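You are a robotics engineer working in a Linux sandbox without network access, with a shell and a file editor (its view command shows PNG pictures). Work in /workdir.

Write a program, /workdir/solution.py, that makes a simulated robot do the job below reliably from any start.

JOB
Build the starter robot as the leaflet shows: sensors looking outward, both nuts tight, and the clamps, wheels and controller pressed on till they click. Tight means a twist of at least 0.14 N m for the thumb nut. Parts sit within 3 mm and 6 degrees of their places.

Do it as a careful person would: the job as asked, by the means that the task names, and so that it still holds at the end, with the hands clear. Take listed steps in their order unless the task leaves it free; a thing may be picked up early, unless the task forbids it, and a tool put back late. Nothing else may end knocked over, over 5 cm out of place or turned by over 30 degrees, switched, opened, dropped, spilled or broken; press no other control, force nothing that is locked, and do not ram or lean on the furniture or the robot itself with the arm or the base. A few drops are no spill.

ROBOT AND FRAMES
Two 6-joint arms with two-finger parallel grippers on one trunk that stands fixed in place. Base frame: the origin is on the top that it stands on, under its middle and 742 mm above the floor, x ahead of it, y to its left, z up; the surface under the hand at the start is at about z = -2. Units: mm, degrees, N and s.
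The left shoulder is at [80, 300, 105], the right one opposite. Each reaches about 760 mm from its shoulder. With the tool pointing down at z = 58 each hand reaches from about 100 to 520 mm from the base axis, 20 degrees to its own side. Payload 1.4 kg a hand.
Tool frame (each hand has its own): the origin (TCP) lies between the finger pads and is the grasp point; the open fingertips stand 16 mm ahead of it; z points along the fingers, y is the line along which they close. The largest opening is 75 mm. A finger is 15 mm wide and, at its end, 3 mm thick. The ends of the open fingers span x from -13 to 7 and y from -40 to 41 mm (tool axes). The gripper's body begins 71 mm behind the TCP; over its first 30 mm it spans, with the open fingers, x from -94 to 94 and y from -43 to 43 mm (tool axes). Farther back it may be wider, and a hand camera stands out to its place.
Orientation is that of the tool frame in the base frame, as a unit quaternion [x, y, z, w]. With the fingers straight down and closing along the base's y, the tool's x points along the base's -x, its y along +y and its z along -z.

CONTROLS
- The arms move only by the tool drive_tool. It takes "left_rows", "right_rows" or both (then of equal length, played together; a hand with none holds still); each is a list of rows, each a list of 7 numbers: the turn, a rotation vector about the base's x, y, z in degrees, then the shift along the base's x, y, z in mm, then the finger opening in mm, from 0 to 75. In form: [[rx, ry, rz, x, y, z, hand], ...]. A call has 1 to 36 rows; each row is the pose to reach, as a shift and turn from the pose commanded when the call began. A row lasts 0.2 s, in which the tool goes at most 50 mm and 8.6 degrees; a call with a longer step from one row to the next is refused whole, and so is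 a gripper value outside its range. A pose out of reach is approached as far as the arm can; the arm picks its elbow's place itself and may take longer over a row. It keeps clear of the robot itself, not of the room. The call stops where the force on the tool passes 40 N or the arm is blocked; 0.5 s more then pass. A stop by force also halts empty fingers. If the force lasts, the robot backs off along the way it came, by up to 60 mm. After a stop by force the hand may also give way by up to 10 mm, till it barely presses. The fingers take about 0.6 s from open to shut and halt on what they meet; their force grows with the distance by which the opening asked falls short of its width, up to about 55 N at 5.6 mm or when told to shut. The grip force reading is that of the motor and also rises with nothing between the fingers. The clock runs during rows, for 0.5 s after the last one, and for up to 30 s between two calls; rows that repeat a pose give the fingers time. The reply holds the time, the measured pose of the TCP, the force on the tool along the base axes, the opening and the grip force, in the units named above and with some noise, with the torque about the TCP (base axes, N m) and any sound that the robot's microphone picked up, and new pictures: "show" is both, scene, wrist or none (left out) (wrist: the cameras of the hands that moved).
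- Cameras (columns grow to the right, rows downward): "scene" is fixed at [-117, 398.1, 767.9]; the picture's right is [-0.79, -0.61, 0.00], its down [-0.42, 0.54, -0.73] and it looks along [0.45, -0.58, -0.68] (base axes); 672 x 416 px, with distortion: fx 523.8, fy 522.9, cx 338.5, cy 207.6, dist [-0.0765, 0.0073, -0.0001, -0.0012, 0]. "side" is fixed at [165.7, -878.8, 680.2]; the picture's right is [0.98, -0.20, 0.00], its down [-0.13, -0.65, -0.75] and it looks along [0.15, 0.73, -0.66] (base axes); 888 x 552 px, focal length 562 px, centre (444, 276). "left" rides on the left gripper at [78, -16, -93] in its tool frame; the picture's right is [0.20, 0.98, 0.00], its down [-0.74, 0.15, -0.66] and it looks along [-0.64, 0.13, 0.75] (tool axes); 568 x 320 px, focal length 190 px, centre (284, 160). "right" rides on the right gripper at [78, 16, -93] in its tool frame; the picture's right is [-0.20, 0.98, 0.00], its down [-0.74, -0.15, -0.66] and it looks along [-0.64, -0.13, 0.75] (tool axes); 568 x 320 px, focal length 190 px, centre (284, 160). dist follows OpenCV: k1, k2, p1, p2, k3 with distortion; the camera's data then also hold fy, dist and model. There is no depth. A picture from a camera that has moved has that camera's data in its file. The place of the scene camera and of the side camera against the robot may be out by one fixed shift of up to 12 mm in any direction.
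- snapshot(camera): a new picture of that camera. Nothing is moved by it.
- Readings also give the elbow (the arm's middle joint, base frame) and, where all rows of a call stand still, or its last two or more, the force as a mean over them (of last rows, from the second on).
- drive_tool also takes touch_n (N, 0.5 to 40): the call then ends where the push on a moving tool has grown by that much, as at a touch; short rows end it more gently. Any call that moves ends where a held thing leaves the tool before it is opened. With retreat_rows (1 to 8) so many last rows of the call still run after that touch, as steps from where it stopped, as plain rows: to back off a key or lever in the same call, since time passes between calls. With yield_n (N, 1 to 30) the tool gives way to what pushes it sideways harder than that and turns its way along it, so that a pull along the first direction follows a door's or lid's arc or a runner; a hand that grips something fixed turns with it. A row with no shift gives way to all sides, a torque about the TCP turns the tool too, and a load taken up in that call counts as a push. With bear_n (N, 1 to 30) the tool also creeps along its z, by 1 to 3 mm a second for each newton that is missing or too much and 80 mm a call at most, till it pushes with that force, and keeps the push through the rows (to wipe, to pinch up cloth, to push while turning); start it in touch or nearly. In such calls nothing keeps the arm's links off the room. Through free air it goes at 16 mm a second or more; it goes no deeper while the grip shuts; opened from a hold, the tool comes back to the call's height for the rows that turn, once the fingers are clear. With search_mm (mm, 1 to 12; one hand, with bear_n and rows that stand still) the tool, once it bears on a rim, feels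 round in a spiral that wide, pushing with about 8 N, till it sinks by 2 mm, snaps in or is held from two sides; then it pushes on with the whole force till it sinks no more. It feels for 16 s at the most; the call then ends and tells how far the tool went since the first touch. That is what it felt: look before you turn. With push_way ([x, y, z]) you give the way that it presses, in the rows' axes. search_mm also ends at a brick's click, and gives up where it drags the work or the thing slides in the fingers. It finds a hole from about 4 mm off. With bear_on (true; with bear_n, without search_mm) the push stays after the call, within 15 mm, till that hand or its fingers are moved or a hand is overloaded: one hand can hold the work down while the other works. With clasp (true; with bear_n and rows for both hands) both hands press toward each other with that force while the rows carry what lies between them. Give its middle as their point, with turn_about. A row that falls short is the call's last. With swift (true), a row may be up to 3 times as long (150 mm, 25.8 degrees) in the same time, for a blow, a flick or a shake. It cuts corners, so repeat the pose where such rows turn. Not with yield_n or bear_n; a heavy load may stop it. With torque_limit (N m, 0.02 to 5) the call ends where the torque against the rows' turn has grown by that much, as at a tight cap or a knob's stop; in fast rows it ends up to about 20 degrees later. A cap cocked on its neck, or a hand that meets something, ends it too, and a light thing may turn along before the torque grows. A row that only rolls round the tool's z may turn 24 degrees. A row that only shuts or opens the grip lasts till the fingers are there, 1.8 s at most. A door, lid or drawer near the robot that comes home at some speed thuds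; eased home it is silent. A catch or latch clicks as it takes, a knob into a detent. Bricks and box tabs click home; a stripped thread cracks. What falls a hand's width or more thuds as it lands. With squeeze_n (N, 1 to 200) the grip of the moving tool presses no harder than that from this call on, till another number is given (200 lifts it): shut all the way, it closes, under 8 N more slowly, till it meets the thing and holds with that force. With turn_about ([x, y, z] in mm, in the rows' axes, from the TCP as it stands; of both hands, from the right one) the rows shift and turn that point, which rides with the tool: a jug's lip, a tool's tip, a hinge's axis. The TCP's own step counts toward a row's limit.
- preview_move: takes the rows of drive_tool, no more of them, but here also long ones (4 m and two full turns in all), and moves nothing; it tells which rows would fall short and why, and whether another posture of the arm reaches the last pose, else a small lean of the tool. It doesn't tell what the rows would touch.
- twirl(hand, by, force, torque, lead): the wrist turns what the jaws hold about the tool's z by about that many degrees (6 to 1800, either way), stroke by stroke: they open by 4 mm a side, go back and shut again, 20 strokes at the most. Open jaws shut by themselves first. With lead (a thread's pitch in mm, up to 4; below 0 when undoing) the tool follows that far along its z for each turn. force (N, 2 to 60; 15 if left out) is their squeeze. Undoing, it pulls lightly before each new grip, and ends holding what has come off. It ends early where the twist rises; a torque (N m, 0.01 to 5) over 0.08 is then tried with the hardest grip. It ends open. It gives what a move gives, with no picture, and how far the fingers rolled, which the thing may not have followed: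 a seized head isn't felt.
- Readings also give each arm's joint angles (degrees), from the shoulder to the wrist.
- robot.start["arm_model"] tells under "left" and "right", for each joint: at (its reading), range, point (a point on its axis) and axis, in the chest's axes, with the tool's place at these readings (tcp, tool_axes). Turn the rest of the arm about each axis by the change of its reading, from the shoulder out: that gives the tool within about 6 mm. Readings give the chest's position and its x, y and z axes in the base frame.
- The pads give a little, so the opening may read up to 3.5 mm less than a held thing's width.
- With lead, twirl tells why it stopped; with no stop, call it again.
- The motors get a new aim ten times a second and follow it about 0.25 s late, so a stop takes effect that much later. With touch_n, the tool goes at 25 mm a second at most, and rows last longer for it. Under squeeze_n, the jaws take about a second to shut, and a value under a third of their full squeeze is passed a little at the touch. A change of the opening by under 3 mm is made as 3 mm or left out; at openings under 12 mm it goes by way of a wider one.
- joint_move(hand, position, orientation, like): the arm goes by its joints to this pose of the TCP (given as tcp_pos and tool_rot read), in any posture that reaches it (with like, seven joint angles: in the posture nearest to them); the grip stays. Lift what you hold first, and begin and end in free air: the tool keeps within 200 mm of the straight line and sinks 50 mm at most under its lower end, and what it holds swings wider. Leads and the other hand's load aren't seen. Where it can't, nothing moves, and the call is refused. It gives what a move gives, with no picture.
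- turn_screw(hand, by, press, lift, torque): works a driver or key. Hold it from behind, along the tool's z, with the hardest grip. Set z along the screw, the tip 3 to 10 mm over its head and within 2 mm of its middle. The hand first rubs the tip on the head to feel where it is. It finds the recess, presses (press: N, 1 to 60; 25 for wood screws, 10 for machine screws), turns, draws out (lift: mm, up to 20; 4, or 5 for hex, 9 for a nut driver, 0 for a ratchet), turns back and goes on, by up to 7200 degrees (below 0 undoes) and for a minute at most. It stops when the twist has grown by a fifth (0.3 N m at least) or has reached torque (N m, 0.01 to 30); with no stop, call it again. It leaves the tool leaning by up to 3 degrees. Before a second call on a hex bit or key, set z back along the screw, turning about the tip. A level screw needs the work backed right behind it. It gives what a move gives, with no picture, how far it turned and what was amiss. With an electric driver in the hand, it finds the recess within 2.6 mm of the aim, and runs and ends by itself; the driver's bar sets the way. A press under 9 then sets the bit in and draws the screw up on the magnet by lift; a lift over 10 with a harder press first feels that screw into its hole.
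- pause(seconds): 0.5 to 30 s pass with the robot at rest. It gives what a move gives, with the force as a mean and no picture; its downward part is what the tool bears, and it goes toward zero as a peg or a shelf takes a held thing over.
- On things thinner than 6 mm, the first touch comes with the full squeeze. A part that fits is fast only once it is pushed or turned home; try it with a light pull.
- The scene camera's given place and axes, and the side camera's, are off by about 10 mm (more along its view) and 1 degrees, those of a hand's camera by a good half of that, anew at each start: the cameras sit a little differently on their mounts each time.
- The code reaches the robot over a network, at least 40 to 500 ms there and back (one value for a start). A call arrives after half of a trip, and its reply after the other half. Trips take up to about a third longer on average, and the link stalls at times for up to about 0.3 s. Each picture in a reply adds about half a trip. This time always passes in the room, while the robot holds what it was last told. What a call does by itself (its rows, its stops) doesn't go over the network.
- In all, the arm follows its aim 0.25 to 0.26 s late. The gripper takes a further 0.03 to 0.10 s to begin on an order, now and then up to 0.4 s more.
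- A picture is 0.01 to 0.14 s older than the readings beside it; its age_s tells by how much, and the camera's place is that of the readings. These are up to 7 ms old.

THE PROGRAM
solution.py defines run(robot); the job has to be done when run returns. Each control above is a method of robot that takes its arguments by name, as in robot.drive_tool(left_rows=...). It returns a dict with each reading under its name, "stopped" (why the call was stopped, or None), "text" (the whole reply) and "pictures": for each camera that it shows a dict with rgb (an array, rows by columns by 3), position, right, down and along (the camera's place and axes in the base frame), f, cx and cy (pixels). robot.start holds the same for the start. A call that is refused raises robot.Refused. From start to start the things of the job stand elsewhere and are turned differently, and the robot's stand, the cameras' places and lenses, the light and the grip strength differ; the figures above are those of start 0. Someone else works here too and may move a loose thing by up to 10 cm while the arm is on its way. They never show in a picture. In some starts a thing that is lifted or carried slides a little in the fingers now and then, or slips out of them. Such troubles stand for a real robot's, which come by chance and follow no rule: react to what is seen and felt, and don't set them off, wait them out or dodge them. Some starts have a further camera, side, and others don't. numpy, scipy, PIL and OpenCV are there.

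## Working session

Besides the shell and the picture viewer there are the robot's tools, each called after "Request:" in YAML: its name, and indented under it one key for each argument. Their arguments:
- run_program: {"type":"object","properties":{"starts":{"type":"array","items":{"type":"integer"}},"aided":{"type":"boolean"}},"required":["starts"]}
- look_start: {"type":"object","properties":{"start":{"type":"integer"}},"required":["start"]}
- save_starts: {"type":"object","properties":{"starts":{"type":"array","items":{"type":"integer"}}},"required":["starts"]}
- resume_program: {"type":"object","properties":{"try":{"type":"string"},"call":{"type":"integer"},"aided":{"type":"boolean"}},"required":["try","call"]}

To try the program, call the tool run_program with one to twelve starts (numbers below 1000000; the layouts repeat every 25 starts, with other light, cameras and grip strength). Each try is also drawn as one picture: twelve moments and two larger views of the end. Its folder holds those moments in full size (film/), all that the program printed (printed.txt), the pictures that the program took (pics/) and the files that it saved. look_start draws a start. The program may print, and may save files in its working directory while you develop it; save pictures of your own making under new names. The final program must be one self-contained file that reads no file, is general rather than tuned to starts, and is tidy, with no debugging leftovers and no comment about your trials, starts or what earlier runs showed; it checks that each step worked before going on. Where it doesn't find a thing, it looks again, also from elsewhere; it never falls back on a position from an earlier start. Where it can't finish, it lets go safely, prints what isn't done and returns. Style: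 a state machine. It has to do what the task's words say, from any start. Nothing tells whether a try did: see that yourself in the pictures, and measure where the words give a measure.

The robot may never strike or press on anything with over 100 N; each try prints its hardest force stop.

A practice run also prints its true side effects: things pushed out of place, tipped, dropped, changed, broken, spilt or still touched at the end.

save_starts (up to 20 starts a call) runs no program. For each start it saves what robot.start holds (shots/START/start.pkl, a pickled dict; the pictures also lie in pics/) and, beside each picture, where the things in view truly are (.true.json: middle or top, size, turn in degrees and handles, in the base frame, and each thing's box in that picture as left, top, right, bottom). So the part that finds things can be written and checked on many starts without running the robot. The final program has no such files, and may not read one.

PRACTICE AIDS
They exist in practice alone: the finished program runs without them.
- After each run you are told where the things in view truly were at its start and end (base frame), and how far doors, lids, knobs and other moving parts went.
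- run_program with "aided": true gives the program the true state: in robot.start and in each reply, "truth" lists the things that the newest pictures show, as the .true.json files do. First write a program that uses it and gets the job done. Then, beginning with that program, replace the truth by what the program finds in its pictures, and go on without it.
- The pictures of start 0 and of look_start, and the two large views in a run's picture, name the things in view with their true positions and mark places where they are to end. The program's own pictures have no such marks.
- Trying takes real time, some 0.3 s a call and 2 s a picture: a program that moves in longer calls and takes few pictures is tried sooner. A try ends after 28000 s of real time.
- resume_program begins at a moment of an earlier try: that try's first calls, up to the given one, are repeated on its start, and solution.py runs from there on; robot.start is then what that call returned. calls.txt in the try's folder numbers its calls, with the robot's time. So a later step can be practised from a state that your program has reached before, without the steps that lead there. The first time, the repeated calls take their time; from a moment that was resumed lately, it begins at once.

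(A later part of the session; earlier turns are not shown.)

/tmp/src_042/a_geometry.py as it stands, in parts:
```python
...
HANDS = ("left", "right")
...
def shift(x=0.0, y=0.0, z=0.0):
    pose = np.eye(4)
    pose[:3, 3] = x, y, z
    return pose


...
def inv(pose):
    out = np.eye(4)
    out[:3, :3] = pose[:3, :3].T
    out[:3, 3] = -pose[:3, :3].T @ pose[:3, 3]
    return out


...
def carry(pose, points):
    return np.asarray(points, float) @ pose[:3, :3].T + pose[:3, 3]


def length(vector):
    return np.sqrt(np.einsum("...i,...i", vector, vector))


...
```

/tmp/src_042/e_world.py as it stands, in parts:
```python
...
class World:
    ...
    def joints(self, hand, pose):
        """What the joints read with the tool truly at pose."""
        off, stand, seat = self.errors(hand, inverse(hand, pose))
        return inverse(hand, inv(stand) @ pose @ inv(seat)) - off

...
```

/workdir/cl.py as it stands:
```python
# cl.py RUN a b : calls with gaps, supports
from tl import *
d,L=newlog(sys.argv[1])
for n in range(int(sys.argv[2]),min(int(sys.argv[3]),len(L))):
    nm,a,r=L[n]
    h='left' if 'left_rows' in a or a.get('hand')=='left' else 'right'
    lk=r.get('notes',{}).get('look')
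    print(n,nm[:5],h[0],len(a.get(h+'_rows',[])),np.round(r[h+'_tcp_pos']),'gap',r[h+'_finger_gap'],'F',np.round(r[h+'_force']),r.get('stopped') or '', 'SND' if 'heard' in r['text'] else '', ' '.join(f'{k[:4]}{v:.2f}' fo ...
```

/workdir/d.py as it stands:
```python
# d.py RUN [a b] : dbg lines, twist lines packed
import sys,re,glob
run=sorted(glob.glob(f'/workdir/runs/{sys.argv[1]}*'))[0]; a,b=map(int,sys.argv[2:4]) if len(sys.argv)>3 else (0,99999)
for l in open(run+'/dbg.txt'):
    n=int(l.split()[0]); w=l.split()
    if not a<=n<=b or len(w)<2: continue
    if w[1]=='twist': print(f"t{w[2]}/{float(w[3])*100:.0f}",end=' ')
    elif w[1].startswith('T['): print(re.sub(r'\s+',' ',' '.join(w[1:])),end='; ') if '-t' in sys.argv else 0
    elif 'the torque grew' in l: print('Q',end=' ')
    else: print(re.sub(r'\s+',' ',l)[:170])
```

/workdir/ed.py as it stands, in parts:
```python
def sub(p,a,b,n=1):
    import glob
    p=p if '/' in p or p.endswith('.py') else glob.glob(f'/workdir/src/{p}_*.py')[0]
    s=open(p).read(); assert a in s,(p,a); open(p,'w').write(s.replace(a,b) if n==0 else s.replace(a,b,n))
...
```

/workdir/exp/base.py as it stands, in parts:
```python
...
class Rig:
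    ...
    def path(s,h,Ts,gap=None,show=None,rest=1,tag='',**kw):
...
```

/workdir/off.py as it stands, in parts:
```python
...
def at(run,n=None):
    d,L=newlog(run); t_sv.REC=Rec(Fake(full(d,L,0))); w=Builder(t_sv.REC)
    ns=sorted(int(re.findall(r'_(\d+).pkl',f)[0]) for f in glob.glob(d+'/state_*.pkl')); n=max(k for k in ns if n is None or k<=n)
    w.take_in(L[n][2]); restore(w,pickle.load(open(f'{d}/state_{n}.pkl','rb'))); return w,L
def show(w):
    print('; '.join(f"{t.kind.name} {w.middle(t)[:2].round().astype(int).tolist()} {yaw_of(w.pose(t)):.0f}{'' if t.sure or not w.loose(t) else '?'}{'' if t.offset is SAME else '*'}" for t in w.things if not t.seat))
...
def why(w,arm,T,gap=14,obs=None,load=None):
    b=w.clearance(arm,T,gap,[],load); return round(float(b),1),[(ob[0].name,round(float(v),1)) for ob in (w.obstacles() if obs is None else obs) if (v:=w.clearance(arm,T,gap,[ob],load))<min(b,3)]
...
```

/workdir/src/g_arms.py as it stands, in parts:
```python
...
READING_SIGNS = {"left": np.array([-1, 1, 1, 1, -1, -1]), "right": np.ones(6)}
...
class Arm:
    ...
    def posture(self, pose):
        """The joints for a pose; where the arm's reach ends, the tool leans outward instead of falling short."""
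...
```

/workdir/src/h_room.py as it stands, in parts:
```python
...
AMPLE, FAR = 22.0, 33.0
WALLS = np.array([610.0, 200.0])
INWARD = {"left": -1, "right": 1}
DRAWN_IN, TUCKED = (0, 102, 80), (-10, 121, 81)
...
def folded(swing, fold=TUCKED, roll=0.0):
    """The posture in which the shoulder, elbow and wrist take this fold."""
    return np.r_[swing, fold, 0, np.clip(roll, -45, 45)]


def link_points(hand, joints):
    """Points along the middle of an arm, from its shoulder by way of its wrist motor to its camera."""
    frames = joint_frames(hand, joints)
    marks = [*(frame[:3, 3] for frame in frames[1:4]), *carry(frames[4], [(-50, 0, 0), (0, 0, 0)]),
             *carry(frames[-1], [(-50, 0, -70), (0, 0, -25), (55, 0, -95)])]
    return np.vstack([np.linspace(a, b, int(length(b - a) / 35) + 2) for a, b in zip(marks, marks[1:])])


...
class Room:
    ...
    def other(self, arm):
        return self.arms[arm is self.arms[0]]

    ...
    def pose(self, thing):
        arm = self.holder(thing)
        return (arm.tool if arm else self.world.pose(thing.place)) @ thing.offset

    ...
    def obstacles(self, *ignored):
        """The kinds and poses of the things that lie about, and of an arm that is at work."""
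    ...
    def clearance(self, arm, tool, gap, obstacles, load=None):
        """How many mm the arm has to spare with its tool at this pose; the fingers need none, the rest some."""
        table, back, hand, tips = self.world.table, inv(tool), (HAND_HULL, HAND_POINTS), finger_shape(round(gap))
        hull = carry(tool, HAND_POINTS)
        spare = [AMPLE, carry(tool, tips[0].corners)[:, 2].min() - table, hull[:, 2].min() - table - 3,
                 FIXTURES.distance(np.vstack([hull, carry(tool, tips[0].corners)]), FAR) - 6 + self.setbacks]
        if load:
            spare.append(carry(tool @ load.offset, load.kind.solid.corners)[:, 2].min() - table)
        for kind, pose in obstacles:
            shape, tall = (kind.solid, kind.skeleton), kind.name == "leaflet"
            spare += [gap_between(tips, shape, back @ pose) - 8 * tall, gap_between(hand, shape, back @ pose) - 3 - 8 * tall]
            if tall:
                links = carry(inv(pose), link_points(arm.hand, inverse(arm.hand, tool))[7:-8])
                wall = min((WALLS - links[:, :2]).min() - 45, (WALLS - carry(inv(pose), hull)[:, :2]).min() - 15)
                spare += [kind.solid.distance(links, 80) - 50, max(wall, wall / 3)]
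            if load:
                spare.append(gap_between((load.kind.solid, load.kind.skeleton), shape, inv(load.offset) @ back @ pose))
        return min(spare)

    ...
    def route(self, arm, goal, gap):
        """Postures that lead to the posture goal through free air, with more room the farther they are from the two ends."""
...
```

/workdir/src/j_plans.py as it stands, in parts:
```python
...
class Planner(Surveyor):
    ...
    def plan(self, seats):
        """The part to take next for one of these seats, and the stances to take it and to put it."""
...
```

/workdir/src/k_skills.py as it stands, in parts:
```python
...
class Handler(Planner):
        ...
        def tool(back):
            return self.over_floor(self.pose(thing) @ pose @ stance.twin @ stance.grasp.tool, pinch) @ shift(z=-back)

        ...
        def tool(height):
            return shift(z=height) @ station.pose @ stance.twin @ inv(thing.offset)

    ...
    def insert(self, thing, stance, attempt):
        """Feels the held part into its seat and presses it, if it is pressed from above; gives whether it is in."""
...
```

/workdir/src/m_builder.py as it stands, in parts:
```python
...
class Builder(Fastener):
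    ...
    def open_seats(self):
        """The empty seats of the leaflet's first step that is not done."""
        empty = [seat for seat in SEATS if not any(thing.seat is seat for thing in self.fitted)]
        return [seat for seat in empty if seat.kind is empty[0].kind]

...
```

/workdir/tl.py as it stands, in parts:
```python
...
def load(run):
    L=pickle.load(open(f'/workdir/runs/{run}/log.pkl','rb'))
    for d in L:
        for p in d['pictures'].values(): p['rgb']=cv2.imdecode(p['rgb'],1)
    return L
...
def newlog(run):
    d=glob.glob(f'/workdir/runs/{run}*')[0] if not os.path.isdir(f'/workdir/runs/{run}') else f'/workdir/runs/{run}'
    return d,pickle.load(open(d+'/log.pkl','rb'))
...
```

```bash
cd /workdir && cat src/ib_survey.py
```

```text
# ------------------------------------------------------------------ looking over the table

CELLS = np.mgrid[-90:900:25, -750:751:25, 10:11].reshape(3, -1).T.astype(float)
NARROW = 14.0
CLEAR_FIND, LEAFLET_FOUND = 0.38, 150


def stated_camera(data):
    pose = shift(*data["position"])
    pose[:3, :3] = Rotation.from_matrix(np.c_[data["right"], data["down"], data["along"]]).as_matrix()
    return pose


def around(point, width):
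    """A bell of height 1 over the cells of the table."""
    return np.exp(-0.5 * (length(CELLS[:, :2] - point[:2]) / width) ** 2)


class Surveyor(Watcher):
    def __init__(self, robot):
        super().__init__(robot)
        self.leaflet, self.unseen, self.upset, self.fitted = None, np.ones(len(CELLS)), set(), []
        self.odd, self.shown = np.zeros((2, len(CELLS)))
        self.views = [(arm, arm.joints, Picture(robot.start["pictures"][arm.hand])) for arm in self.arms]
        for arm, _, picture in self.views:
            self.find_mount(arm, [(picture, arm.gap, arm.camera[2, :3])])

    def middle(self, thing):
        return carry(self.pose(thing), thing.kind.solid.middle)

    def all_of(self, kind):
        return [thing for thing in self.things if thing.kind is kind]

    def loose(self, thing):
        return bool(thing.kind.colours) and not thing.seat and not self.holder(thing)

    def forget(self, thing):
        """Drops what is known of a thing and of what is fitted on it, and draws the next looks to where it was."""
        self.unseen += 3 * around(self.middle(thing), 70)
        gone = [thing] + self.fitted * (thing.kind is KINDS["chassis"])
        self.things = [other for other in self.things if other not in gone]

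    def unexplained(self):
        """For each cell of the table, how much of it doesn't look bare though no known thing is near."""
        outlines = np.vstack([carry(self.pose(thing), thing.kind.skeleton) for thing in self.things if not self.holder(thing)])
        return self.odd / (self.shown + 0.3) * (KDTree(outlines[:, :2]).query(CELLS[:, :2])[0] > 25)

    def hand_views(self):
        return [(picture, self.world.tool(arm.hand, joints) @ arm.mount) for arm, joints, picture in self.views]

    def locate_leaflet(self):
        """Finds the leaflet in the first pictures, or else with the arms tucked in and turned to and fro."""
        fixed = [data for camera, data in self.robot.start["pictures"].items() if camera not in HANDS]
        for swing in (None, 0, 35, -35, 70):
            for arm in self.arms * (swing is not None):
                goal = folded(self.views[HANDS.index(arm.hand)][1][0] + max(swing, 0) * INWARD[arm.hand], roll=swing)
                reply = self.follow(arm, postures_between(arm.hand, arm.joints, goal, 30), NARROW, show="both")
                self.views.append((arm, arm.joints, Picture(reply["pictures"][arm.hand])))
                fixed[0] = reply["pictures"]["scene"]
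            pose, score = find_leaflet([(Picture(data), stated_camera(data)) for data in fixed] + self.hand_views())
            if score > LEAFLET_FOUND:
                self.leaflet, self.leeway = self.add(KINDS["leaflet"], SAME, pose, 0), 45
                return
        raise Trouble("the leaflet was not found")

    def leave_leaflet(self, arm):
        """Takes a hand that starts near the leaflet straight away from its side or its face, and draws the arm in."""
        def spare(joints):
            return self.clearance(arm, self.world.tool(arm.hand, joints), arm.gap, self.obstacles())

        if spare(arm.joints) < 10:
            leaflet = self.pose(self.leaflet)
            along, back, _ = carry(inv(leaflet), arm.tool[:3, 3])
            away = leaflet[:3, :3] @ ((55 * np.sign(along), -8, 0) if back > 20 else (0, -50, 0))
            arm.move(shift(*away) @ arm.tool, 12, opening=NARROW)
            goal = max((folded(arm.joints[0], fold) for fold in (DRAWN_IN, TUCKED)), key=spare)
            self.follow(arm, postures_between(arm.hand, arm.joints, goal, 25))

    def leaflet_shown(self, picture, camera):
        """How much of the leaflet's print a hand's camera has before it, above the fingers."""
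        view = inv(camera) @ self.pose(self.leaflet) @ turn(x=60)
        points = carry(view, np.mgrid[-200:201:40, 20:300:40, 0:1].reshape(3, -1).T)
        shown = (points[:, 2] > 20) & picture.holds(picture.project(points)) & (points[:, 1] < np.abs(points[:, 0]))
        return shown @ np.clip(-unit(points) @ view[:3, 2], 0, 0.5)

    def refine_leaflet(self, leeway):
        """Fits the leaflet to the best views of it; from then on the arms give it this leeway."""
        views = sorted(self.hand_views(), key=lambda view: -self.leaflet_shown(*view))
        pose, score = find_leaflet(views[:7], self.pose(self.leaflet))
        if score > LEAFLET_FOUND:
            self.world.put(self.leaflet.place, pose, 0)
            self.leeway = min(self.leeway, leeway)
        log("leaflet", pose[:2, 3], round(yaw_of(pose)), round(score))

    def kit_area(self, points):
        """How likely a part is to lie at these points: the kit is spread in front of the leaflet and beside it."""
        along, back, _ = np.moveaxis(carry(inv(self.pose(self.leaflet)), points), -1, 0)
        return (np.clip((590 - np.abs(along)) / 170, 0, 1) * np.clip((560 + back) / 160, 0, 1) *
                (back < np.where(np.abs(along) < 200, 20, 170)))

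    def sharpness(self, arm, tool):
        """For each cell of the table, how well the hand's camera shows it from this pose, from 0 to 1."""
        picture, view, hand = self.views[HANDS.index(arm.hand)][2], inv(tool @ arm.mount), inv(arm.mount)
        points = carry(view, CELLS)
        seen = (points[:, 2] > 20) & picture.holds(picture.project(points), 22) & (length(points) < FARTHEST + 40)
        scene = [(fingers(NARROW + 10), hand), (fingers(0), hand), (housing(arm.hand, NARROW), hand), (FOOTED, view),
                 (LEAFLET, view @ self.pose(self.leaflet))]
        seen[seen] = render(scene, points[seen] / points[seen, 2:], np.zeros(3))[0] < 0
        return seen * np.clip((FARTHEST + 40 - length(points)) / 150, 0, 1)

    def viewpoints(self):
        """The poses from which the table can be looked at, each with its arm and what it shows of the table and of the leaflet."""
        found, obstacles = [], self.obstacles()
        stances = [(reach, 105, 0, roll) for reach in (170, 250, 330, 410) for roll in (-100, -50, 0, 50, 100)]
        stances += [(reach, height, tilt, roll) for reach, height, tilt in ((490, 105, -15), (580, 105, -35)) for roll in (-80, -35, 0, 35, 80)]
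        for arm, swing, (reach, height, tilt, roll) in itertools.product(self.arms, range(-75, 106, 15), stances):
            tool = (shift(*BASE[arm.hand][:2], height) @ turn(z=swing * INWARD[arm.hand]) @ shift(reach) @
                    turn(y=tilt) @ DOWN @ turn(z=roll))
            if (self.kit_area(tool[:3, 3]) > 0 and joint_room(arm.joints_for(tool)) > 2 and
                    self.clearance(arm, tool, NARROW, obstacles) > 12):
                found.append((arm, tool, np.r_[self.sharpness(arm, tool), self.leaflet_shown(self.views[0][2], tool @ arm.mount)]))
        return found

    def spot(self, arm, picture):
        """The clear finds of a picture, no two at one place, and the kinds looked for; doubtful ones draw the next looks."""
        chassis = KINDS["chassis"]
        built = [thing for thing in self.things if thing.seat or self.holder(thing) or thing is self.leaflet]
        built += self.all_of(chassis) * any(thing.seat for thing in built)
        robot = [(FOOTED, inv(arm.camera)), (HAND.solid, inv(arm.camera) @ self.other(arm).tool)]
        view = Overhead(picture, arm.camera, self.world.table, self.scene(arm, built) + robot, self.kit_area)
        kinds = [kind for kind in KINDS.values() if kind.colours and sum(thing.kind is kind for thing in built) < kind.count]
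        if self.fitted and chassis in kinds:
            pieces = CHASSIS.pieces + [piece for thing in self.fitted for piece in placed(thing.offset, thing.kind.solid.pieces)]
            colours = [BLUE, *{thing.kind.colours[0] for thing in self.fitted} - {BLACK, CREAM}]
            finds = [replace(find, kind=chassis, support=find.support * (1 + len(self.fitted) / 60))
                     for find in view.finds(replace(chassis, solid=Solid(pieces), colours=colours), [SAME])]
            kinds = [chassis]
        else:
            finds = [find for kind in kinds for find in view.finds(kind, kind.rests if kind in self.upset else [SAME])]
        clear = []
        for find in sorted(finds, key=lambda find: -find.score - find.support - min(find.kind.solid.radius, 30) / 100):
            if any(length(unit(find.middle) * length(other.middle) - other.middle) <
                   0.75 * max(find.kind.solid.radius, min(other.kind.solid.radius, 45)) for other in clear):
                continue
            if find.support > CLEAR_FIND and find.shown > 0.7 and find.hue > 0:
                clear.append(find)
            elif find.support > 0.3 and find.hue > 0.3 and len(self.all_of(find.kind)) < find.kind.count:
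                self.unseen *= 1 + 3 * around(carry(arm.camera, find.middle), 20)
        return clear, view, kinds

    def surprise(self, arm, find, thing):
        """The slopes, weight and size of the turn and shift from where a thing is expected to a find."""
        middle, found = self.middle(thing), arm.camera @ find.pose
        slopes = self.world.slopes(arm.hand, arm.joints, thing.place, shift(*middle))[2:]
        sight_line, period = np.r_[0, unit(carry(arm.camera, find.middle) - arm.camera[:3, 3])], thing.kind.period(find.rest)
        yaw = (yaw_of(found @ inv(self.pose(thing))) + period / 2) % period - period / 2
        alike = find.rest is thing.offset and abs(yaw) < 30
        weight = np.diag([alike * (period > 45) / 7 ** 2, *[1 / 2.5 ** 2] * 3]) - np.outer(sight_line, sight_line) / 2.51 ** 2
        return slopes, weight, np.r_[yaw, carry(arm.camera, find.middle) - middle], alike

    def oddness(self, arm, find, thing):
        slopes, weight, miss, _ = self.surprise(arm, find, thing)
        return miss @ np.linalg.solve(np.eye(4) + weight @ slopes @ self.world.cov @ slopes.T, weight @ miss)

    def credit(self, arm, find, thing):
        """Learns from a find that shows this thing."""
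        slopes, weight, miss, alike = self.surprise(arm, find, thing)
        self.world.learn(slopes, weight, weight @ miss)
        worth = np.clip((find.support - 0.3) / 0.15, 0, 1.5) * min(250 / length(find.middle), 1) ** 2
        thing.belief, thing.lead = min(thing.belief + worth, 2.3), min(thing.lead + (1 if alike else -1) * find.lead * worth, 0.3)
        if thing.lead < 0:
            thing.offset, thing.lead = find.rest, -thing.lead
            self.world.put(thing.place, arm.camera @ find.pose @ inv(find.rest), (3, 3, 7))

    def scan(self, arm, reply):
        """Takes in the parts that the picture of a reply shows, and doubts those that it should show and doesn't."""
        picture = Picture(reply["pictures"][arm.hand])
        self.views.append((arm, arm.joints, picture))
        self.unseen *= 1 - 0.8 * self.sharpness(arm, arm.tool)
        finds, view, kinds = self.spot(arm, picture)
        self.odd, self.shown = view.clutter(CELLS) + (self.odd, self.shown)
        missed = [thing for thing in self.things if self.loose(thing) and thing.kind in kinds]
        while finds:
            pairs = [(self.oddness(arm, find, thing), find, thing) for find in finds for thing in missed if thing.kind is find.kind]
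            oddness, find, thing = min(pairs + [(20, finds[0], None)], key=lambda pair: pair[0])
            finds.remove(find)
            missed = [other for other in missed if other is not thing]
            self.credit(arm, find, thing or self.add(find.kind, find.rest, arm.camera @ find.pose, (200, 200, 40)))
        for thing in missed:
            thing.belief -= 0.7 * view.shows(carry(inv(arm.camera), self.middle(thing)))
        self.weed(missed)

    def weed(self, missed):
        """Forgets things that are disbelieved, one too many of their kind, or a piece of a larger one."""
        for kind in KINDS.values():
            ranked = sorted(self.all_of(kind), key=lambda thing: -thing.belief - 9 * (not self.loose(thing)) + 0.1 * (thing in missed))
            larger = [other for other in self.things if other.kind.solid.radius > kind.solid.radius + 5 and other.belief > 1]
            for index, thing in enumerate(ranked):
                within = any(other.kind.solid.distance(carry(inv(self.pose(other)), [self.middle(thing)]), 9) < 3 and
                             (other not in missed or thing in missed) for other in larger)
                if self.loose(thing) and (thing.belief < 0 or within or (index >= kind.count and ranked[kind.count - 1].sure)):
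                    self.things.remove(thing)

    def lacking(self, kinds):
        return [kind for kind in kinds if sum(thing.sure for thing in self.all_of(kind)) < kind.count]

    def at_hand(self, kind):
        """Whether a loose part of this kind is known for sure."""
        return any(thing.sure and self.loose(thing) for thing in self.all_of(kind))

    def survey(self, kinds, looks):
        """Looks from one place after another till a part of this one kind, or all parts of these kinds, are known for sure."""
        used = []
        for count in range(looks):
            if not self.lacking(kinds) or (len(kinds) == 1 and self.at_hand(*kinds)):
                break
            if self.leeway and count in (3, 6, 10):
                self.refine_leaflet(60 / count)
            if count in (0, 3, 6, 10):
                viewpoints = self.viewpoints()
            interest = self.unseen * self.kit_area(CELLS) * np.maximum(40 * self.unexplained() - 5, 1)
            interest *= any(len(self.all_of(kind)) < kind.count for kind in kinds)
            interest += sum(4 * around(self.middle(thing), 15) for thing in self.things if thing.kind in kinds and not thing.sure)
            interest = np.r_[interest, 3 * (self.leeway > 30)]
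            arm, tool, _ = max(viewpoints, key=lambda view: view[2] @ interest * all(length(apart(view[1], old)) > 30 for old in used))
            used.append(tool)
            with contextlib.suppress(Trouble):
                self.scan(arm, self.travel(arm, arm.joints_for(tool), None if arm.held else NARROW, show="wrist"))
```

```bash
cd /workdir && cp -r src /tmp/src_043 && cat > t_tmp2.py <<'E'
from off import *
import contextlib
def mw(w,arm,swept):
    def distance(joints): return length(link_points(arm.hand, joints)[:, None] - swept).min()
    print('now',arm.joints.round(),round(distance(arm.joints)),arm.tool[:3,3].round(), why(w,arm,arm.tool,arm.gap))
    for fold in (TUCKED,DRAWN_IN):
      o=[]
      for swing in range(-120,106,15):
        j=folded(swing*INWARD[arm.hand],fold); c=w.clearance(arm,w.world.tool(arm.hand,j),arm.gap,w.obstacles(arm)); r=''
        if distance(j)>150 and c>5:
            try: w.route(arm,j,arm.gap); r='ok'
            except Trouble: r='no'
        o.append(f'{swing}:{distance(j):.0f}/{c:.0f}{r}')
      print(' '.join(o))
if __name__=='__main__':
    w,L=at('043_start4',18); show(w)
    p,a,b=w.plan(w.open_seats())
    arm=a.arm; T=w.pose(p)@a.twin@a.grasp.tool@shift(z=-50)
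    ps=w.route(arm,arm.posture(T),30); print(arm.hand,arm.joints.round(),arm.tool[:3,3].round(),ps[-1].round())
    mw(w,w.other(arm),np.vstack([link_points(arm.hand,j) for j in ps]))
E
python3 t_tmp2.py; grep -h "out of the way" runs/043_start{22,37,13,14,20,24,6,8,2}/dbg.txt | cut -c1-200 | uniq -c | head
```

```text
leaflet [619, 30] -131; chassis [398, 181] -46; battery [509, 115] 123?; motor [426, 296] 50; sensor [288, 135] 175; wheel [230, 105] -124; motor [314, 83] -144; clamp [333, 231] -124; wheel [370, 340] 65; deck [554, 310] -137; controller [472, 417] 176; sensor [450, 58] 14; nut [386, -43] -4; sensor [76, 113] 172; clamp [308, -191] -108; nut [149, 169] -1; strip [234, -53] 49?; spacer [250, 169] -0?; spacer [186, -91] -1?
plan motor 6 left [313.7  82.6] [401.1 217.6] [0, 0]
left [  8.   3. 108.  70.   0.  42.] [301. 366. 104.] [-33.  18.  96.  66.  -0. -70.]
now [69. 19. 86. 78. -1. 42.] 90 [139.  19. 101.] (9.3, [])
-120:414/-103 -105:414/-96 -90:414/-83 -75:414/-68 -60:413/-50 -45:412/-30 -30:410/-19 -15:394/-22 0:351/-24 15:299/-26 30:238/-27 45:192/-27 60:176/-26 75:198/-24 90:248/-23 105:310/-21
-120:430/-123 -105:430/-114 -90:427/-99 -75:424/-81 -60:420/-58 -45:415/-31 -30:410/-16 -15:403/-15 0:350/-14 15:288/-13 30:220/-12 45:165/-11 60:145/-11 75:173/-11 90:231/-24 105:289/-30
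      3 787 TROUBLE Trouble('the left arm cannot get out of the way') [('fasten', 2445), ('screw_down', 2317), ('straddle', 1954), ('travel', 1098)]
      1 297 TROUBLE Trouble('the left arm cannot get out of the way') [('take', 2409), ('pick', 1963), ('straddle', 1954), ('travel', 1098)]
```

```bash
cd /workdir && ls shots/4/pics/ && cat > t_wall.py <<'E'
import json,glob,numpy as np
for s in range(50):
    fs=glob.glob(f'shots/{s}/pics/*.true.json')
    L=None
    for f in fs:
        d=json.load(open(f))
        d=d if isinstance(d,list) else d.get('things',d)
        for t in d:
            if 'leaflet' in t.get('name',''): L=t
    if s==0: print(L, [t['name'] for t in d])
E
python3 t_wall.py; ls *.py | tr '\n' ' '; cat src/ia_leaflet.py | head -20
```

```text
000_left.json
000_left.png
000_left.true.json
000_right.json
000_right.png
000_right.true.json
000_scene.json
000_scene.png
000_scene.true.json
000_side.json
000_side.png
000_side.true.json
None ['robot chassis', 'square motor', 'square motor', 'spacer', 'spacer', 'spacer', 'spacer', 'deck board', 'yellow battery', 'wall sensor', 'wall sensor', 'wall sensor', 'motor clamp', 'drive wheel', 'thumb nut', 'motor clamp']
ba.py cl.py d.py dp.py ed.py f6.py fing.py ins.py late.py lg.py montage.py mv.py off.py rw.py shp.py solution.py st.py t_a.py t_arm.py t_asm.py t_ba.py t_ba2.py t_c1.py t_chas.py t_ctl.py t_dbg.py t_det.py t_det2.py t_det3.py t_ekf.py t_ekf2.py t_ekf3.py t_far.py t_fing.py t_flip.py t_geo.py t_k.py t_l2.py t_l3.py t_leaf.py t_map.py t_nut.py t_p.py t_plan.py t_slide.py t_sv.py t_sv2.py t_tmp.py t_tmp2.py t_v.py t_v2.py t_wall.py tf.py tl.py tr.py tt.py v.py vz.py # ------------------------------------------------------------------ finding the leaflet, which the arms have to keep clear of


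def leaflet_ink(across, up):
    """How dark the print is at points of the sheet: its title and its twelve drawings."""
    ink = 0.25 * (np.abs(across + 80) < 113) * (np.abs(up - 286) < 11)
    for index, (y, x) in enumerate(itertools.product((215, 126, 46), (-150, -50, 50, 150))):
        radius, darkness = {0: (30, 0.75), 10: (37, 0.7), 11: (35, 0.7)}.get(index, (30, 0.36))
        ink = ink + darkness * np.clip((radius - np.hypot(across - x, up - y)) / 16 + 0.5, 0, 1)
    return ink


def leaflet_likeness(picture, camera, frames, backs, alongs):
    """How well the picture shows the leaflet's print, for each frame and each shift back from it and along it."""
    across, up = np.meshgrid(np.arange(alongs[0] - 250, alongs[-1] + 250, 10.0), np.arange(5, 300, 10.0))
    on_sheet = across.ravel() - alongs[:, None]
    inks, sheets = leaflet_ink(on_sheet, up.ravel()).T.astype(np.float32), (np.abs(on_sheet.T) < 210).astype(np.float32)
    red = cv2.GaussianBlur(picture.rgb[..., 0], None, 1.5)

    def likeness(frame):
```

View /workdir/shots/4/pics/000_scene.png

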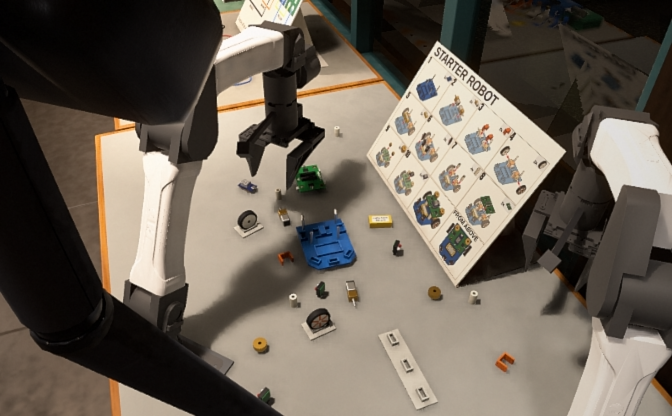

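View /workdir/shots/4/pics/000_side.png

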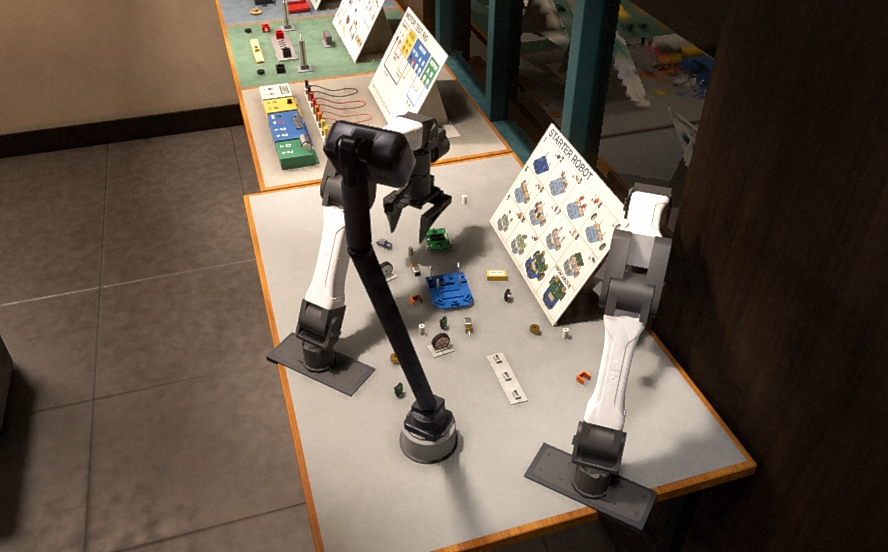

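```bash
cd /workdir && sed -n 1,25p t_leaf.py; ls *.pkl /tmp/*.pkl 2>/dev/null | head; grep -h " leaflet " runs/0[2-4]*/dbg.txt | wc -l; for r in runs/0[2-4]*; do l=$(grep " leaflet " $r/dbg.txt 2>/dev/null| tail -1); [ -n "$l" ] && echo "${r##*start} $l"; done | python3 -c "
import sys,re,numpy as np
seen={}
for l in sys.stdin:
    v=[float(x) for x in re.findall(r'-?\d+\.?\d*',l)]
    s,_,x,y,a,sc=v[:6]; seen[int(s)]=(x,y,a)
for s,(x,y,a) in sorted(seen.items()):
    c,sn=np.cos(np.radians(a)),np.sin(np.radians(a)); R=np.array([[c,sn],[-sn,c]])
    print(s,int(a),[(R@(np.array(p)-(x,y))).round().astype(int).tolist() for p in ((80,300),(80,-300),(166,-879))])
"
```

```text
from t_sv import *
import t_sv
d,L=newlog('036_start6'); t_sv.REC=Rec(Fake(full(d,L,0))); w=Builder(t_sv.REC); restore(w,pickle.load(open(d+'/state_153.pkl','rb')))
P=w.pose(w.leaflet); print(P[:3,3],yaw_of(P))
for n in (154,155,156,157,158):
    a=w.arms[0]; a.read(L[n][2]); pts=carry(inv(P),link_points('left',a.joints))
    print(n,[round(LEAFLET.distance(p[None],150)) for p in pts[10:]])
print(pts.round()[14:23])
print([round(LEAFLET.distance(carry(inv(P)@a.tool,HAND_POINTS),150))])
a.read(L[155][2]); im=draw(getpic(d,L,155,'left'),[(LEAFLET,inv(a.camera)@P)],(0,0,568,320),1.0)
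f=sorted(glob.glob(d+'/film/*.png')); print(L[157][2]['clock'],[x.split('/')[-1] for x in f])
b=cv2.imread([x for x in f if int(x.split('_')[-1][:-5])>L[160][2]['clock']][0]); print(b.shape)
montage([im,cv2.resize(b,(568,int(568*b.shape[0]/b.shape[1])))[:320]],2,'/tmp/m.png')
/tmp/008_start12.pkl
/tmp/008_start8.pkl
/tmp/det_020_start0.pkl
/tmp/det_020_start17.pkl
/tmp/det_020_start21.pkl
/tmp/leaf.pkl
/tmp/sva_027_start11.pkl
/tmp/sva_027_start19.pkl
/tmp/sva_027_start6.pkl
/tmp/svb_027_start11.pkl
109
0 -80 [[-566, -356], [25, -461], [610, -476]]
1 -45 [[-532, -7], [-108, -432], [363, -780]]
2 -38 [[-463, -27], [-94, -499], [330, -903]]
3 -135 [[80, -486], [504, -62], [853, 408]]
4 -131 [[150, -489], [603, -95], [984, 350]]
5 -87 [[-489, -348], [110, -380], [692, -324]]
6 -81 [[-280, -336], [312, -429], [898, -435]]
8 -97 [[-127, -400], [469, -327], [1033, -171]]
10 -40 [[-483, -56], [-97, -516], [341, -904]]
12 -82 [[-214, -331], [380, -414], [966, -410]]
13 -134 [[94, -487], [525, -70], [882, 394]]
14 -40 [[-471, -43], [-85, -503], [353, -891]]
15 -40 [[-492, -45], [-106, -505], [332, -893]]
16 -87 [[-204, -432], [395, -463], [978, -407]]
19 -92 [[-274, -476], [326, -455], [902, -349]]
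20 -134 [[41, -522], [472, -106], [829, 358]]
22 -84 [[-330, -420], [267, -483], [852, -458]]
24 176 [[433, -546], [391, 52], [265, 624]]
37 -39 [[-473, -53], [-96, -519], [335, -915]]
```

```bash
cd /workdir && ls shots/*/pics/000_side.png | cut -d/ -f2 | sort -n | tr '\n' ' '; python3 -c "
import cv2,numpy as np,os
ims=[]
for s,c in ((2,'scene'),(8,'side'),(9,'scene'),(13,'side'),(3,'side'),(20,'side'),(16,'side'),(19,'side')):
    f=f'shots/{s}/pics/000_{c}.png'
    if os.path.exists(f) and len(ims)<4:
        im=cv2.resize(cv2.imread(f),(444,276)); im=(255*(im/255.)**0.6).astype('uint8'); cv2.putText(im,f'{s}{c}',(5,15),0,.5,(0,0,255)); ims.append(im)
cv2.imwrite('/tmp/m.png',np.vstack([np.hstack(ims[:2]),np.hstack(ims[2:])]))
"
```

```text
0 1 2 3 4 5 6 7 8 9 10 11 12 13 14 15 16 17 18 19 20 21 22 23 24 25 26 27 28 29 30 31 32 33 34 35 36 37 38 39 40 41 42 43 44 45 46 47 48 49 57 82 1007 1009 500004 500014 500024 
```

View /tmp/m.png

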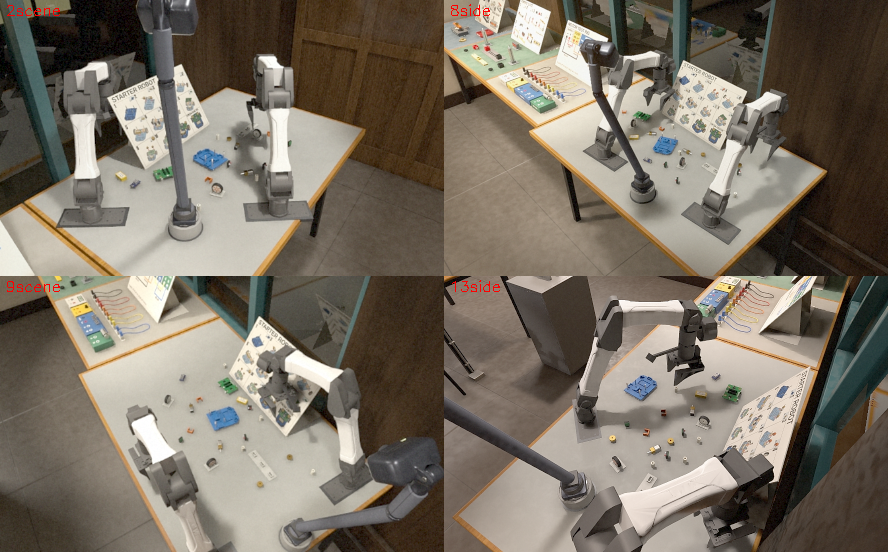

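```bash
cd /workdir && cat ed.py | head -20; python3 - <<'E'
from ed import *
sub('h',"WALLS = np.array([610.0, 200.0])","ROOM_ENDS = np.array([800.0, 200.0])")
sub('h',"""                wall = min((WALLS - links[:, :2]).min() - 45, (WALLS - carry(inv(pose), hull)[:, :2]).min() - 15)
""","""                wall = min((ROOM_ENDS - points[:, :2] * (-1, 1)).min() - girth for points, girth in ((links, 45), (carry(inv(pose), hull), 15)))
""")
E
python3 d.py 043_start22 | grep -v "^[0-9]* \(in\|above\|pushed\|wiggled\|release\|picked\|set\|pressed\|squeezed\) " | cut -c1-190 | tail -52
```

```text
def sub(p,a,b,n=1):
    import glob
    p=p if '/' in p or p.endswith('.py') else glob.glob(f'/workdir/src/{p}_*.py')[0]
    s=open(p).read(); assert a in s,(p,a); open(p,'w').write(s.replace(a,b) if n==0 else s.replace(a,b,n))
def cut(p,a,z,b):
    """replace from a up to (not including) z"""
    import glob
    p=p if '/' in p or p.endswith('.py') else glob.glob(f'/workdir/src/{p}_*.py')[0]
    s=open(p).read(); i=s.index(a); j=s.index(z,i+1) if z else len(s); open(p,'w').write(s[:i]+b+s[j:])
449 plan sensor 0 left [235. -28.] [269.8 299.4] [0, 0] 
476 fitted sensor True 0.2 0.7 T[240, 269, 17]92/0 [1 0 0]/2 
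476 plan sensor 18 right [ 162.1 -220.8] [210. -25.] [22, 22] 
494 plan sensor 1 left [212.5 -28.8] [270.4 236.5] [0, 0] 
526 fitted sensor True 0.1 0.58 T[241, 269, 17]93/0 [-1 0 0]/3 
526 plan spacer 1 left [299.4 31. ] [222.1 240.8] [0, 0] 
558 fitted spacer True 0.5 0.67 T[241, 269, 17]93/0 [-1 0 0]/0 
558 plan spacer 13 left [ 317.8 -162.9] [180.6 231.8] [22, 22] 
581 > left hand out of reach, approached as far as the arm can: row 2 (row 2: the arm would meet the robot's body; short by 4.0 mm and 0.0 degrees) 
584 > left hand out of reach, approached as far as the arm can: row 2 (row 2: the arm would meet the robot's body; short by 4.0 mm and 0.0 degrees) 
603 fitted spacer True 0.0 0.23 T[214, 216, 17]112/0 [ 0 -1 0]/0 
603 plan spacer 16 right [ 454.7 -227.9] [285. 50.] [0, 0] 
625 plan spacer 3 left [285.2 48.7] [211.5 266.6] [11, 11] 
638 TROUBLE Lost('the chassis is not where it was') [('deliver', 2414), ('fit', 2176), ('watch', 1944)] 
639 plan spacer 5 left [225.6 303.1] [185. 236.5] [11] 
657 fitted spacer True -0.3 0.41 T[214, 216, 17]112/0 [-1 0 0]/0 
657 plan spacer 30 right [ 228.5 -156.4] [260. 50.] [0, 0] 
675 plan spacer 17 left [259.6 48.8] [142.2 226.2] [-11, -11] 
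706 fitted spacer True -0.0 0.43 T[214, 217, 17]111/0 [ 0 -1 0]/0 
706 plan deck 0 left [402.8 223.2] [174.9 204.9] [0, 0] 
708 TROUBLE Trouble('drive_tool was refused: row 1 steps farther than a row can; nothing moved') [('take', 2409), ('pick', 1963), ('straddle', 1954), ('travel', 1099)] 
708 plan deck 4 left [402.8 223.2] [174.9 204.9] [0, 0] 
757 fitted deck True 2.5 0.44 T[214, 215, 17]113/0 [0 0 0]/0 
757 plan nut 0 left [409.2 -0.4] [169.6 164.4] [0, 0] 
776 fitted nut False 5.5 0.63 T[215, 216, 17]113/0 [0 0 5]/0 
776 brace ('left', 21) 16 
776 TROUBLE Awkward('the two hands have no room at the nut') [('fasten', 2445), ('screw_down', 2315)] 
776 slide left [ 0. 0. 45. 135. -150. 0.] 46 4 12 
787 brace ('right', 70) 240 
787 TROUBLE Trouble('the left arm cannot get out of the way') [('fasten', 2445), ('screw_down', 2317), ('straddle', 1954), ('travel', 1098)] 
787 brace ('right', 72) 240 
787 TROUBLE Trouble('the left arm cannot get out of the way') [('fasten', 2445), ('screw_down', 2317), ('straddle', 1954), ('travel', 1098)] 
787 brace ('right', 71) 240 
787 TROUBLE Trouble('the left arm cannot get out of the way') [('fasten', 2445), ('screw_down', 2317), ('straddle', 1954), ('travel', 1098)] 
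787 brace ('left', 23) 80 
787 TROUBLE Awkward('the two hands have no room at the nut') [('fasten', 2445), ('screw_down', 2315)] 
787 slide left [ 0. 0. 0. 0. -45. -0.] 4 2 4 
798 brace ('left', 20) 88 
t1/3 t1/3 t1/2 t1/2 t1/1 t1/1 t1/4 t1/1 t1/0 t1/4 t1/3 t1/2 t1/4 t1/2 t1/2 t1/4 t1/2 t1/2 t1/1 t1/2 t1/0 t1/3 t1/2 t1/0 t1/2 t5/4 t5/9 t10/30 974 plan nut 0 right [ 370.6 -117. ] [276.8 -6.6
988 TROUBLE Lost('the chassis is not where it was') [('deliver', 2414), ('fit', 2176), ('watch', 1944)] 
990 plan nut 2 right [ 167.2 -305.6] [262.9 16. ] [0] 
1000 fitted nut False 5.7 0.52 T[328, 52, 17]157/0 - 
1000 brace ('right', 35) 112 
1001 TROUBLE Lost('the chassis is not where it was') [('fasten', 2445), ('screw_down', 2317), ('straddle', 1954), ('watch', 1944)] 
1004 brace ('right', 39) 112 
1018 > left hand out of reach, approached as far as the arm can: row 13 (row 13: the arm would meet the other arm; short by 5.0 mm and 1.0 degrees) 
1018 TROUBLE Trouble('the left arm did not arrive') [('fasten', 2445), ('screw_down', 2321), ('straddle', 1954), ('travel', 1099)] 
1019 TROUBLE Trouble('joint_move was refused: it found no way there; nothing moved') [('recover', 2472), ('lift_hands', 2479), ('move', 912), ('send', 869)] 
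1020 TROUBLE Trouble('joint_move was refused: it found no way there; nothing moved') [('recover', 2472), ('lift_hands', 2479), ('move', 912), ('send', 869)] 
1021 TROUBLE Trouble('joint_move was refused: it found no way there; nothing moved') [('recover', 2472), ('lift_hands', 2479), ('move', 912), ('send', 869)] 
1022 TROUBLE Trouble('joint_move was refused: it found no way there; nothing moved') [('recover', 2472), ('lift_hands', 2479), ('move', 912), ('send', 869)] 
1023 TROUBLE Trouble('joint_move was refused: it found no way there; nothing moved') [('recover', 2472), ('lift_hands', 2479), ('move', 912), ('send', 869)] 
```

```bash
cd /workdir && python3 cl.py 043_start22 704 709 | cut -c1-260; python3 cl.py 043_start22 1017 1019 | cut -c1-260; cat > /tmp/q.py <<'E'
import sys; sys.path.insert(0,'/workdir')
from off import *
d,L=newlog('043_start22')
print(L[1018][2]['text'][:700])
print(np.round(L[708][1]['left_rows'] if 'left_rows' in L[708][1] else L[708][1]['right_rows'])[:3], list(L[708][1]))
for n in (706,707): print(L[n][2]['left_joint angles'],L[n][2]['right_joint angles'])
print(L[1018][2]['left_joint angles'],L[1018][2]['right_joint angles'],L[1018][2]['left_tcp_pos'],L[1018][2]['right_tcp_pos'])
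E
cp /tmp/q.py t_q.py; python3 t_q.py
```

```text
704 drive l 1 [154. 223.  37.] gap 11.2 F [2. 1. 2.]   
705 drive l 1 [154. 223.  37.] gap 17.4 F [ 0. -1.  0.]   
706 drive l 7 [156. 231.  79.] gap 17.4 F [ 1.  0. -1.]   spac0.43 chas0.44
707 drive l 23 [406. 274.  79.] gap 35.4 F [ 0. -0. -0.]   
1017 drive r 12 [369.  62.  16.] gap 0.0 F [-0.  0. 14.]   
1018 drive l 17 [288.  47. 110.] gap 33.0 F [-1.  1. -0.]   
clock: 2273.2
left_tcp_pos: [287.7, 47.3, 110.5]
left_tool_rot: [0.484, 0.875, -0.006, 0.01]
left_force: [-0.6, 1.2, -0.2]
left_torque: [0.02, 0.02, 0.0]
left_finger_gap: 33.0
left_gripper_force: 0.1
left_joint angles: [49.0, 23.7, 0.0, 79.0, 76.1, 89.7, -8.9]
left_elbow: [143.0, 205.0, 347.1]
left hand out of reach, approached as far as the arm can: row 13 (row 13: the arm would meet the other arm; short by 5.0 mm and 1.0 degrees)
right_tcp_pos: [369.0, 61.9, 15.8]
right_tool_rot: [-0.48, 0.734, 0.481, -0.019]
right_force: [-1.5, 1.8, 12.7]
right_torque: [0.05, 0.21, 0.01]
right_finger_gap: 0.0
right_gripper_force: 0.0
right_joint angles: [34.0, 61.6, 0.0, 49.6, 71.1, 32.5, -33.6]
right_elb
[[ -1.  -2.   1.  13. -48.  -7.  35.]
 [ -1.  -2.   1.  13. -48.  -7.  35.]
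 [ -1.  -2.   1.  13. -48.  -7.  35.]] ['left_rows', 'show']
[41.9, -38.1, 0.0, 139.2, 75.9, 79.5, -85.3] [0.0, -10.1, 0.0, 120.6, 81.1, 90.0, 0.1]
[5.3, 26.4, 0.0, 82.3, 70.9, 90.6, -5.0] [0.0, -10.1, 0.0, 120.6, 81.1, 90.0, 0.1]
[49.0, 23.7, 0.0, 79.0, 76.1, 89.7, -8.9] [34.0, 61.6, 0.0, 49.6, 71.1, 32.5, -33.6] [287.7, 47.3, 110.5] [369.0, 61.9, 15.8]Traceback (most recent call last):
  File "/workdir/cl.py", line 8, in <module>
    print(n,nm[:5],h[0],len(a.get(h+'_rows',[])),np.round(r[h+'_tcp_pos']),'gap',r[h+'_finger_gap'],'F',np.round(r[h+'_force']),r.get('stopped') or '', 'SND' if 'heard' in r['text'] else '', ' '.join(f'{k[:4]}{v:.2f}' for k,_,v in lk[3] if v is not None) if lk else '')
                                                          ~^^^^^^^^^^^^^^
KeyError: 'left_tcp_pos'
```

```bash
cd /workdir && grep -n "def postures_between" -A14 src/a_geometry.py; cat > t_q.py <<'E'
from off import *
import glob
for run in ['043_start22','043_start0','043_start19','043_start37']+[os.path.basename(r) for r in sorted(glob.glob('runs/04[012]*'))]:
    try: d,L=newlog(run)
    except Exception: continue
    ls=[l.split() for l in open(d+'/dbg.txt')]
    bs=[(int(l[0]),' '.join(l[2:])) for l in ls if len(l)>1 and l[1]=='brace']
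    out=[]
    for (n,t),(m,_) in zip(bs,bs[1:]+[(len(L),0)]):
        ds=[]
        for k in range(n+8,min(m,n+40)):
            r=L[k][2]
            if not isinstance(r,dict) or 'left_joint angles' not in r: continue
            P=[link_points(h,(np.array(r[h+'_joint angles'])[[0,1,3,4,5,6]]-(0,0,0,0,90,0))*READING_SIGNS[h]) for h in HANDS]
            ds.append([length(P[0][:-6,None]-P[1][:-6]).min(),length(P[0][:,None]-P[1]).min()])
        if len(ds)>8: out.append((t,np.min(ds,0).round().tolist()))
    if out: print(run,out)
E
python3 t_q.py
```

```text
154:def postures_between(hand, start, goal, pace):
155-    """Postures evenly spaced in the joints, so that the tool goes about pace mm from one to the next."""
156-    poses = [forward(hand, joints) for joints in np.linspace(start, goal, 7)]
157-    steps = np.array([to_step(inv(a) @ b) for a, b in zip(poses, poses[1:])])
158-    count = int(6 * max(length(steps[:, 3:]).max(), 5.8 * length(steps[:, :3]).max()) / pace) + 1
159-    return list(np.linspace(start, goal, count + 1)[1:])
160-
161-
043_start22 [("('left', 20) 88", [125.0, 94.0]), ("('right', 39) 112", [96.0, 96.0])]
043_start0 [("('right', 19) 88", [136.0, 132.0]), ("('right', 14) 176", [156.0, 133.0])]
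043_start19 [("('right', 20) 56", [127.0, 106.0]), ("('right', 14) 184", [177.0, 129.0])]
043_start37 [("('left', 20) 88", [128.0, 91.0])]
040_start1 [("('left', 24) 88", [140.0, 100.0]), ("('left', 18) 168", [138.0, 120.0])]
040_start10 [("('left', 13) 152", [144.0, 133.0]), ("('left', 31) 48", [135.0, 114.0])]
040_start12 [("('left', 27) 64", [125.0, 96.0]), ("('right', 69) 232", [138.0, 115.0]), ("('left', 20) 88", [136.0, 103.0])]
040_start16 [("('right', 12) 160", [144.0, 133.0]), ("('right', 17) 168", [159.0, 129.0])]
040_start22 [("('right', 28) 64", [131.0, 104.0]), ("('right', 42) 104", [130.0, 90.0])]
040_start5 [("('left', 14) 168", [151.0, 136.0]), ("('left', 16) 184", [159.0, 137.0])]
```

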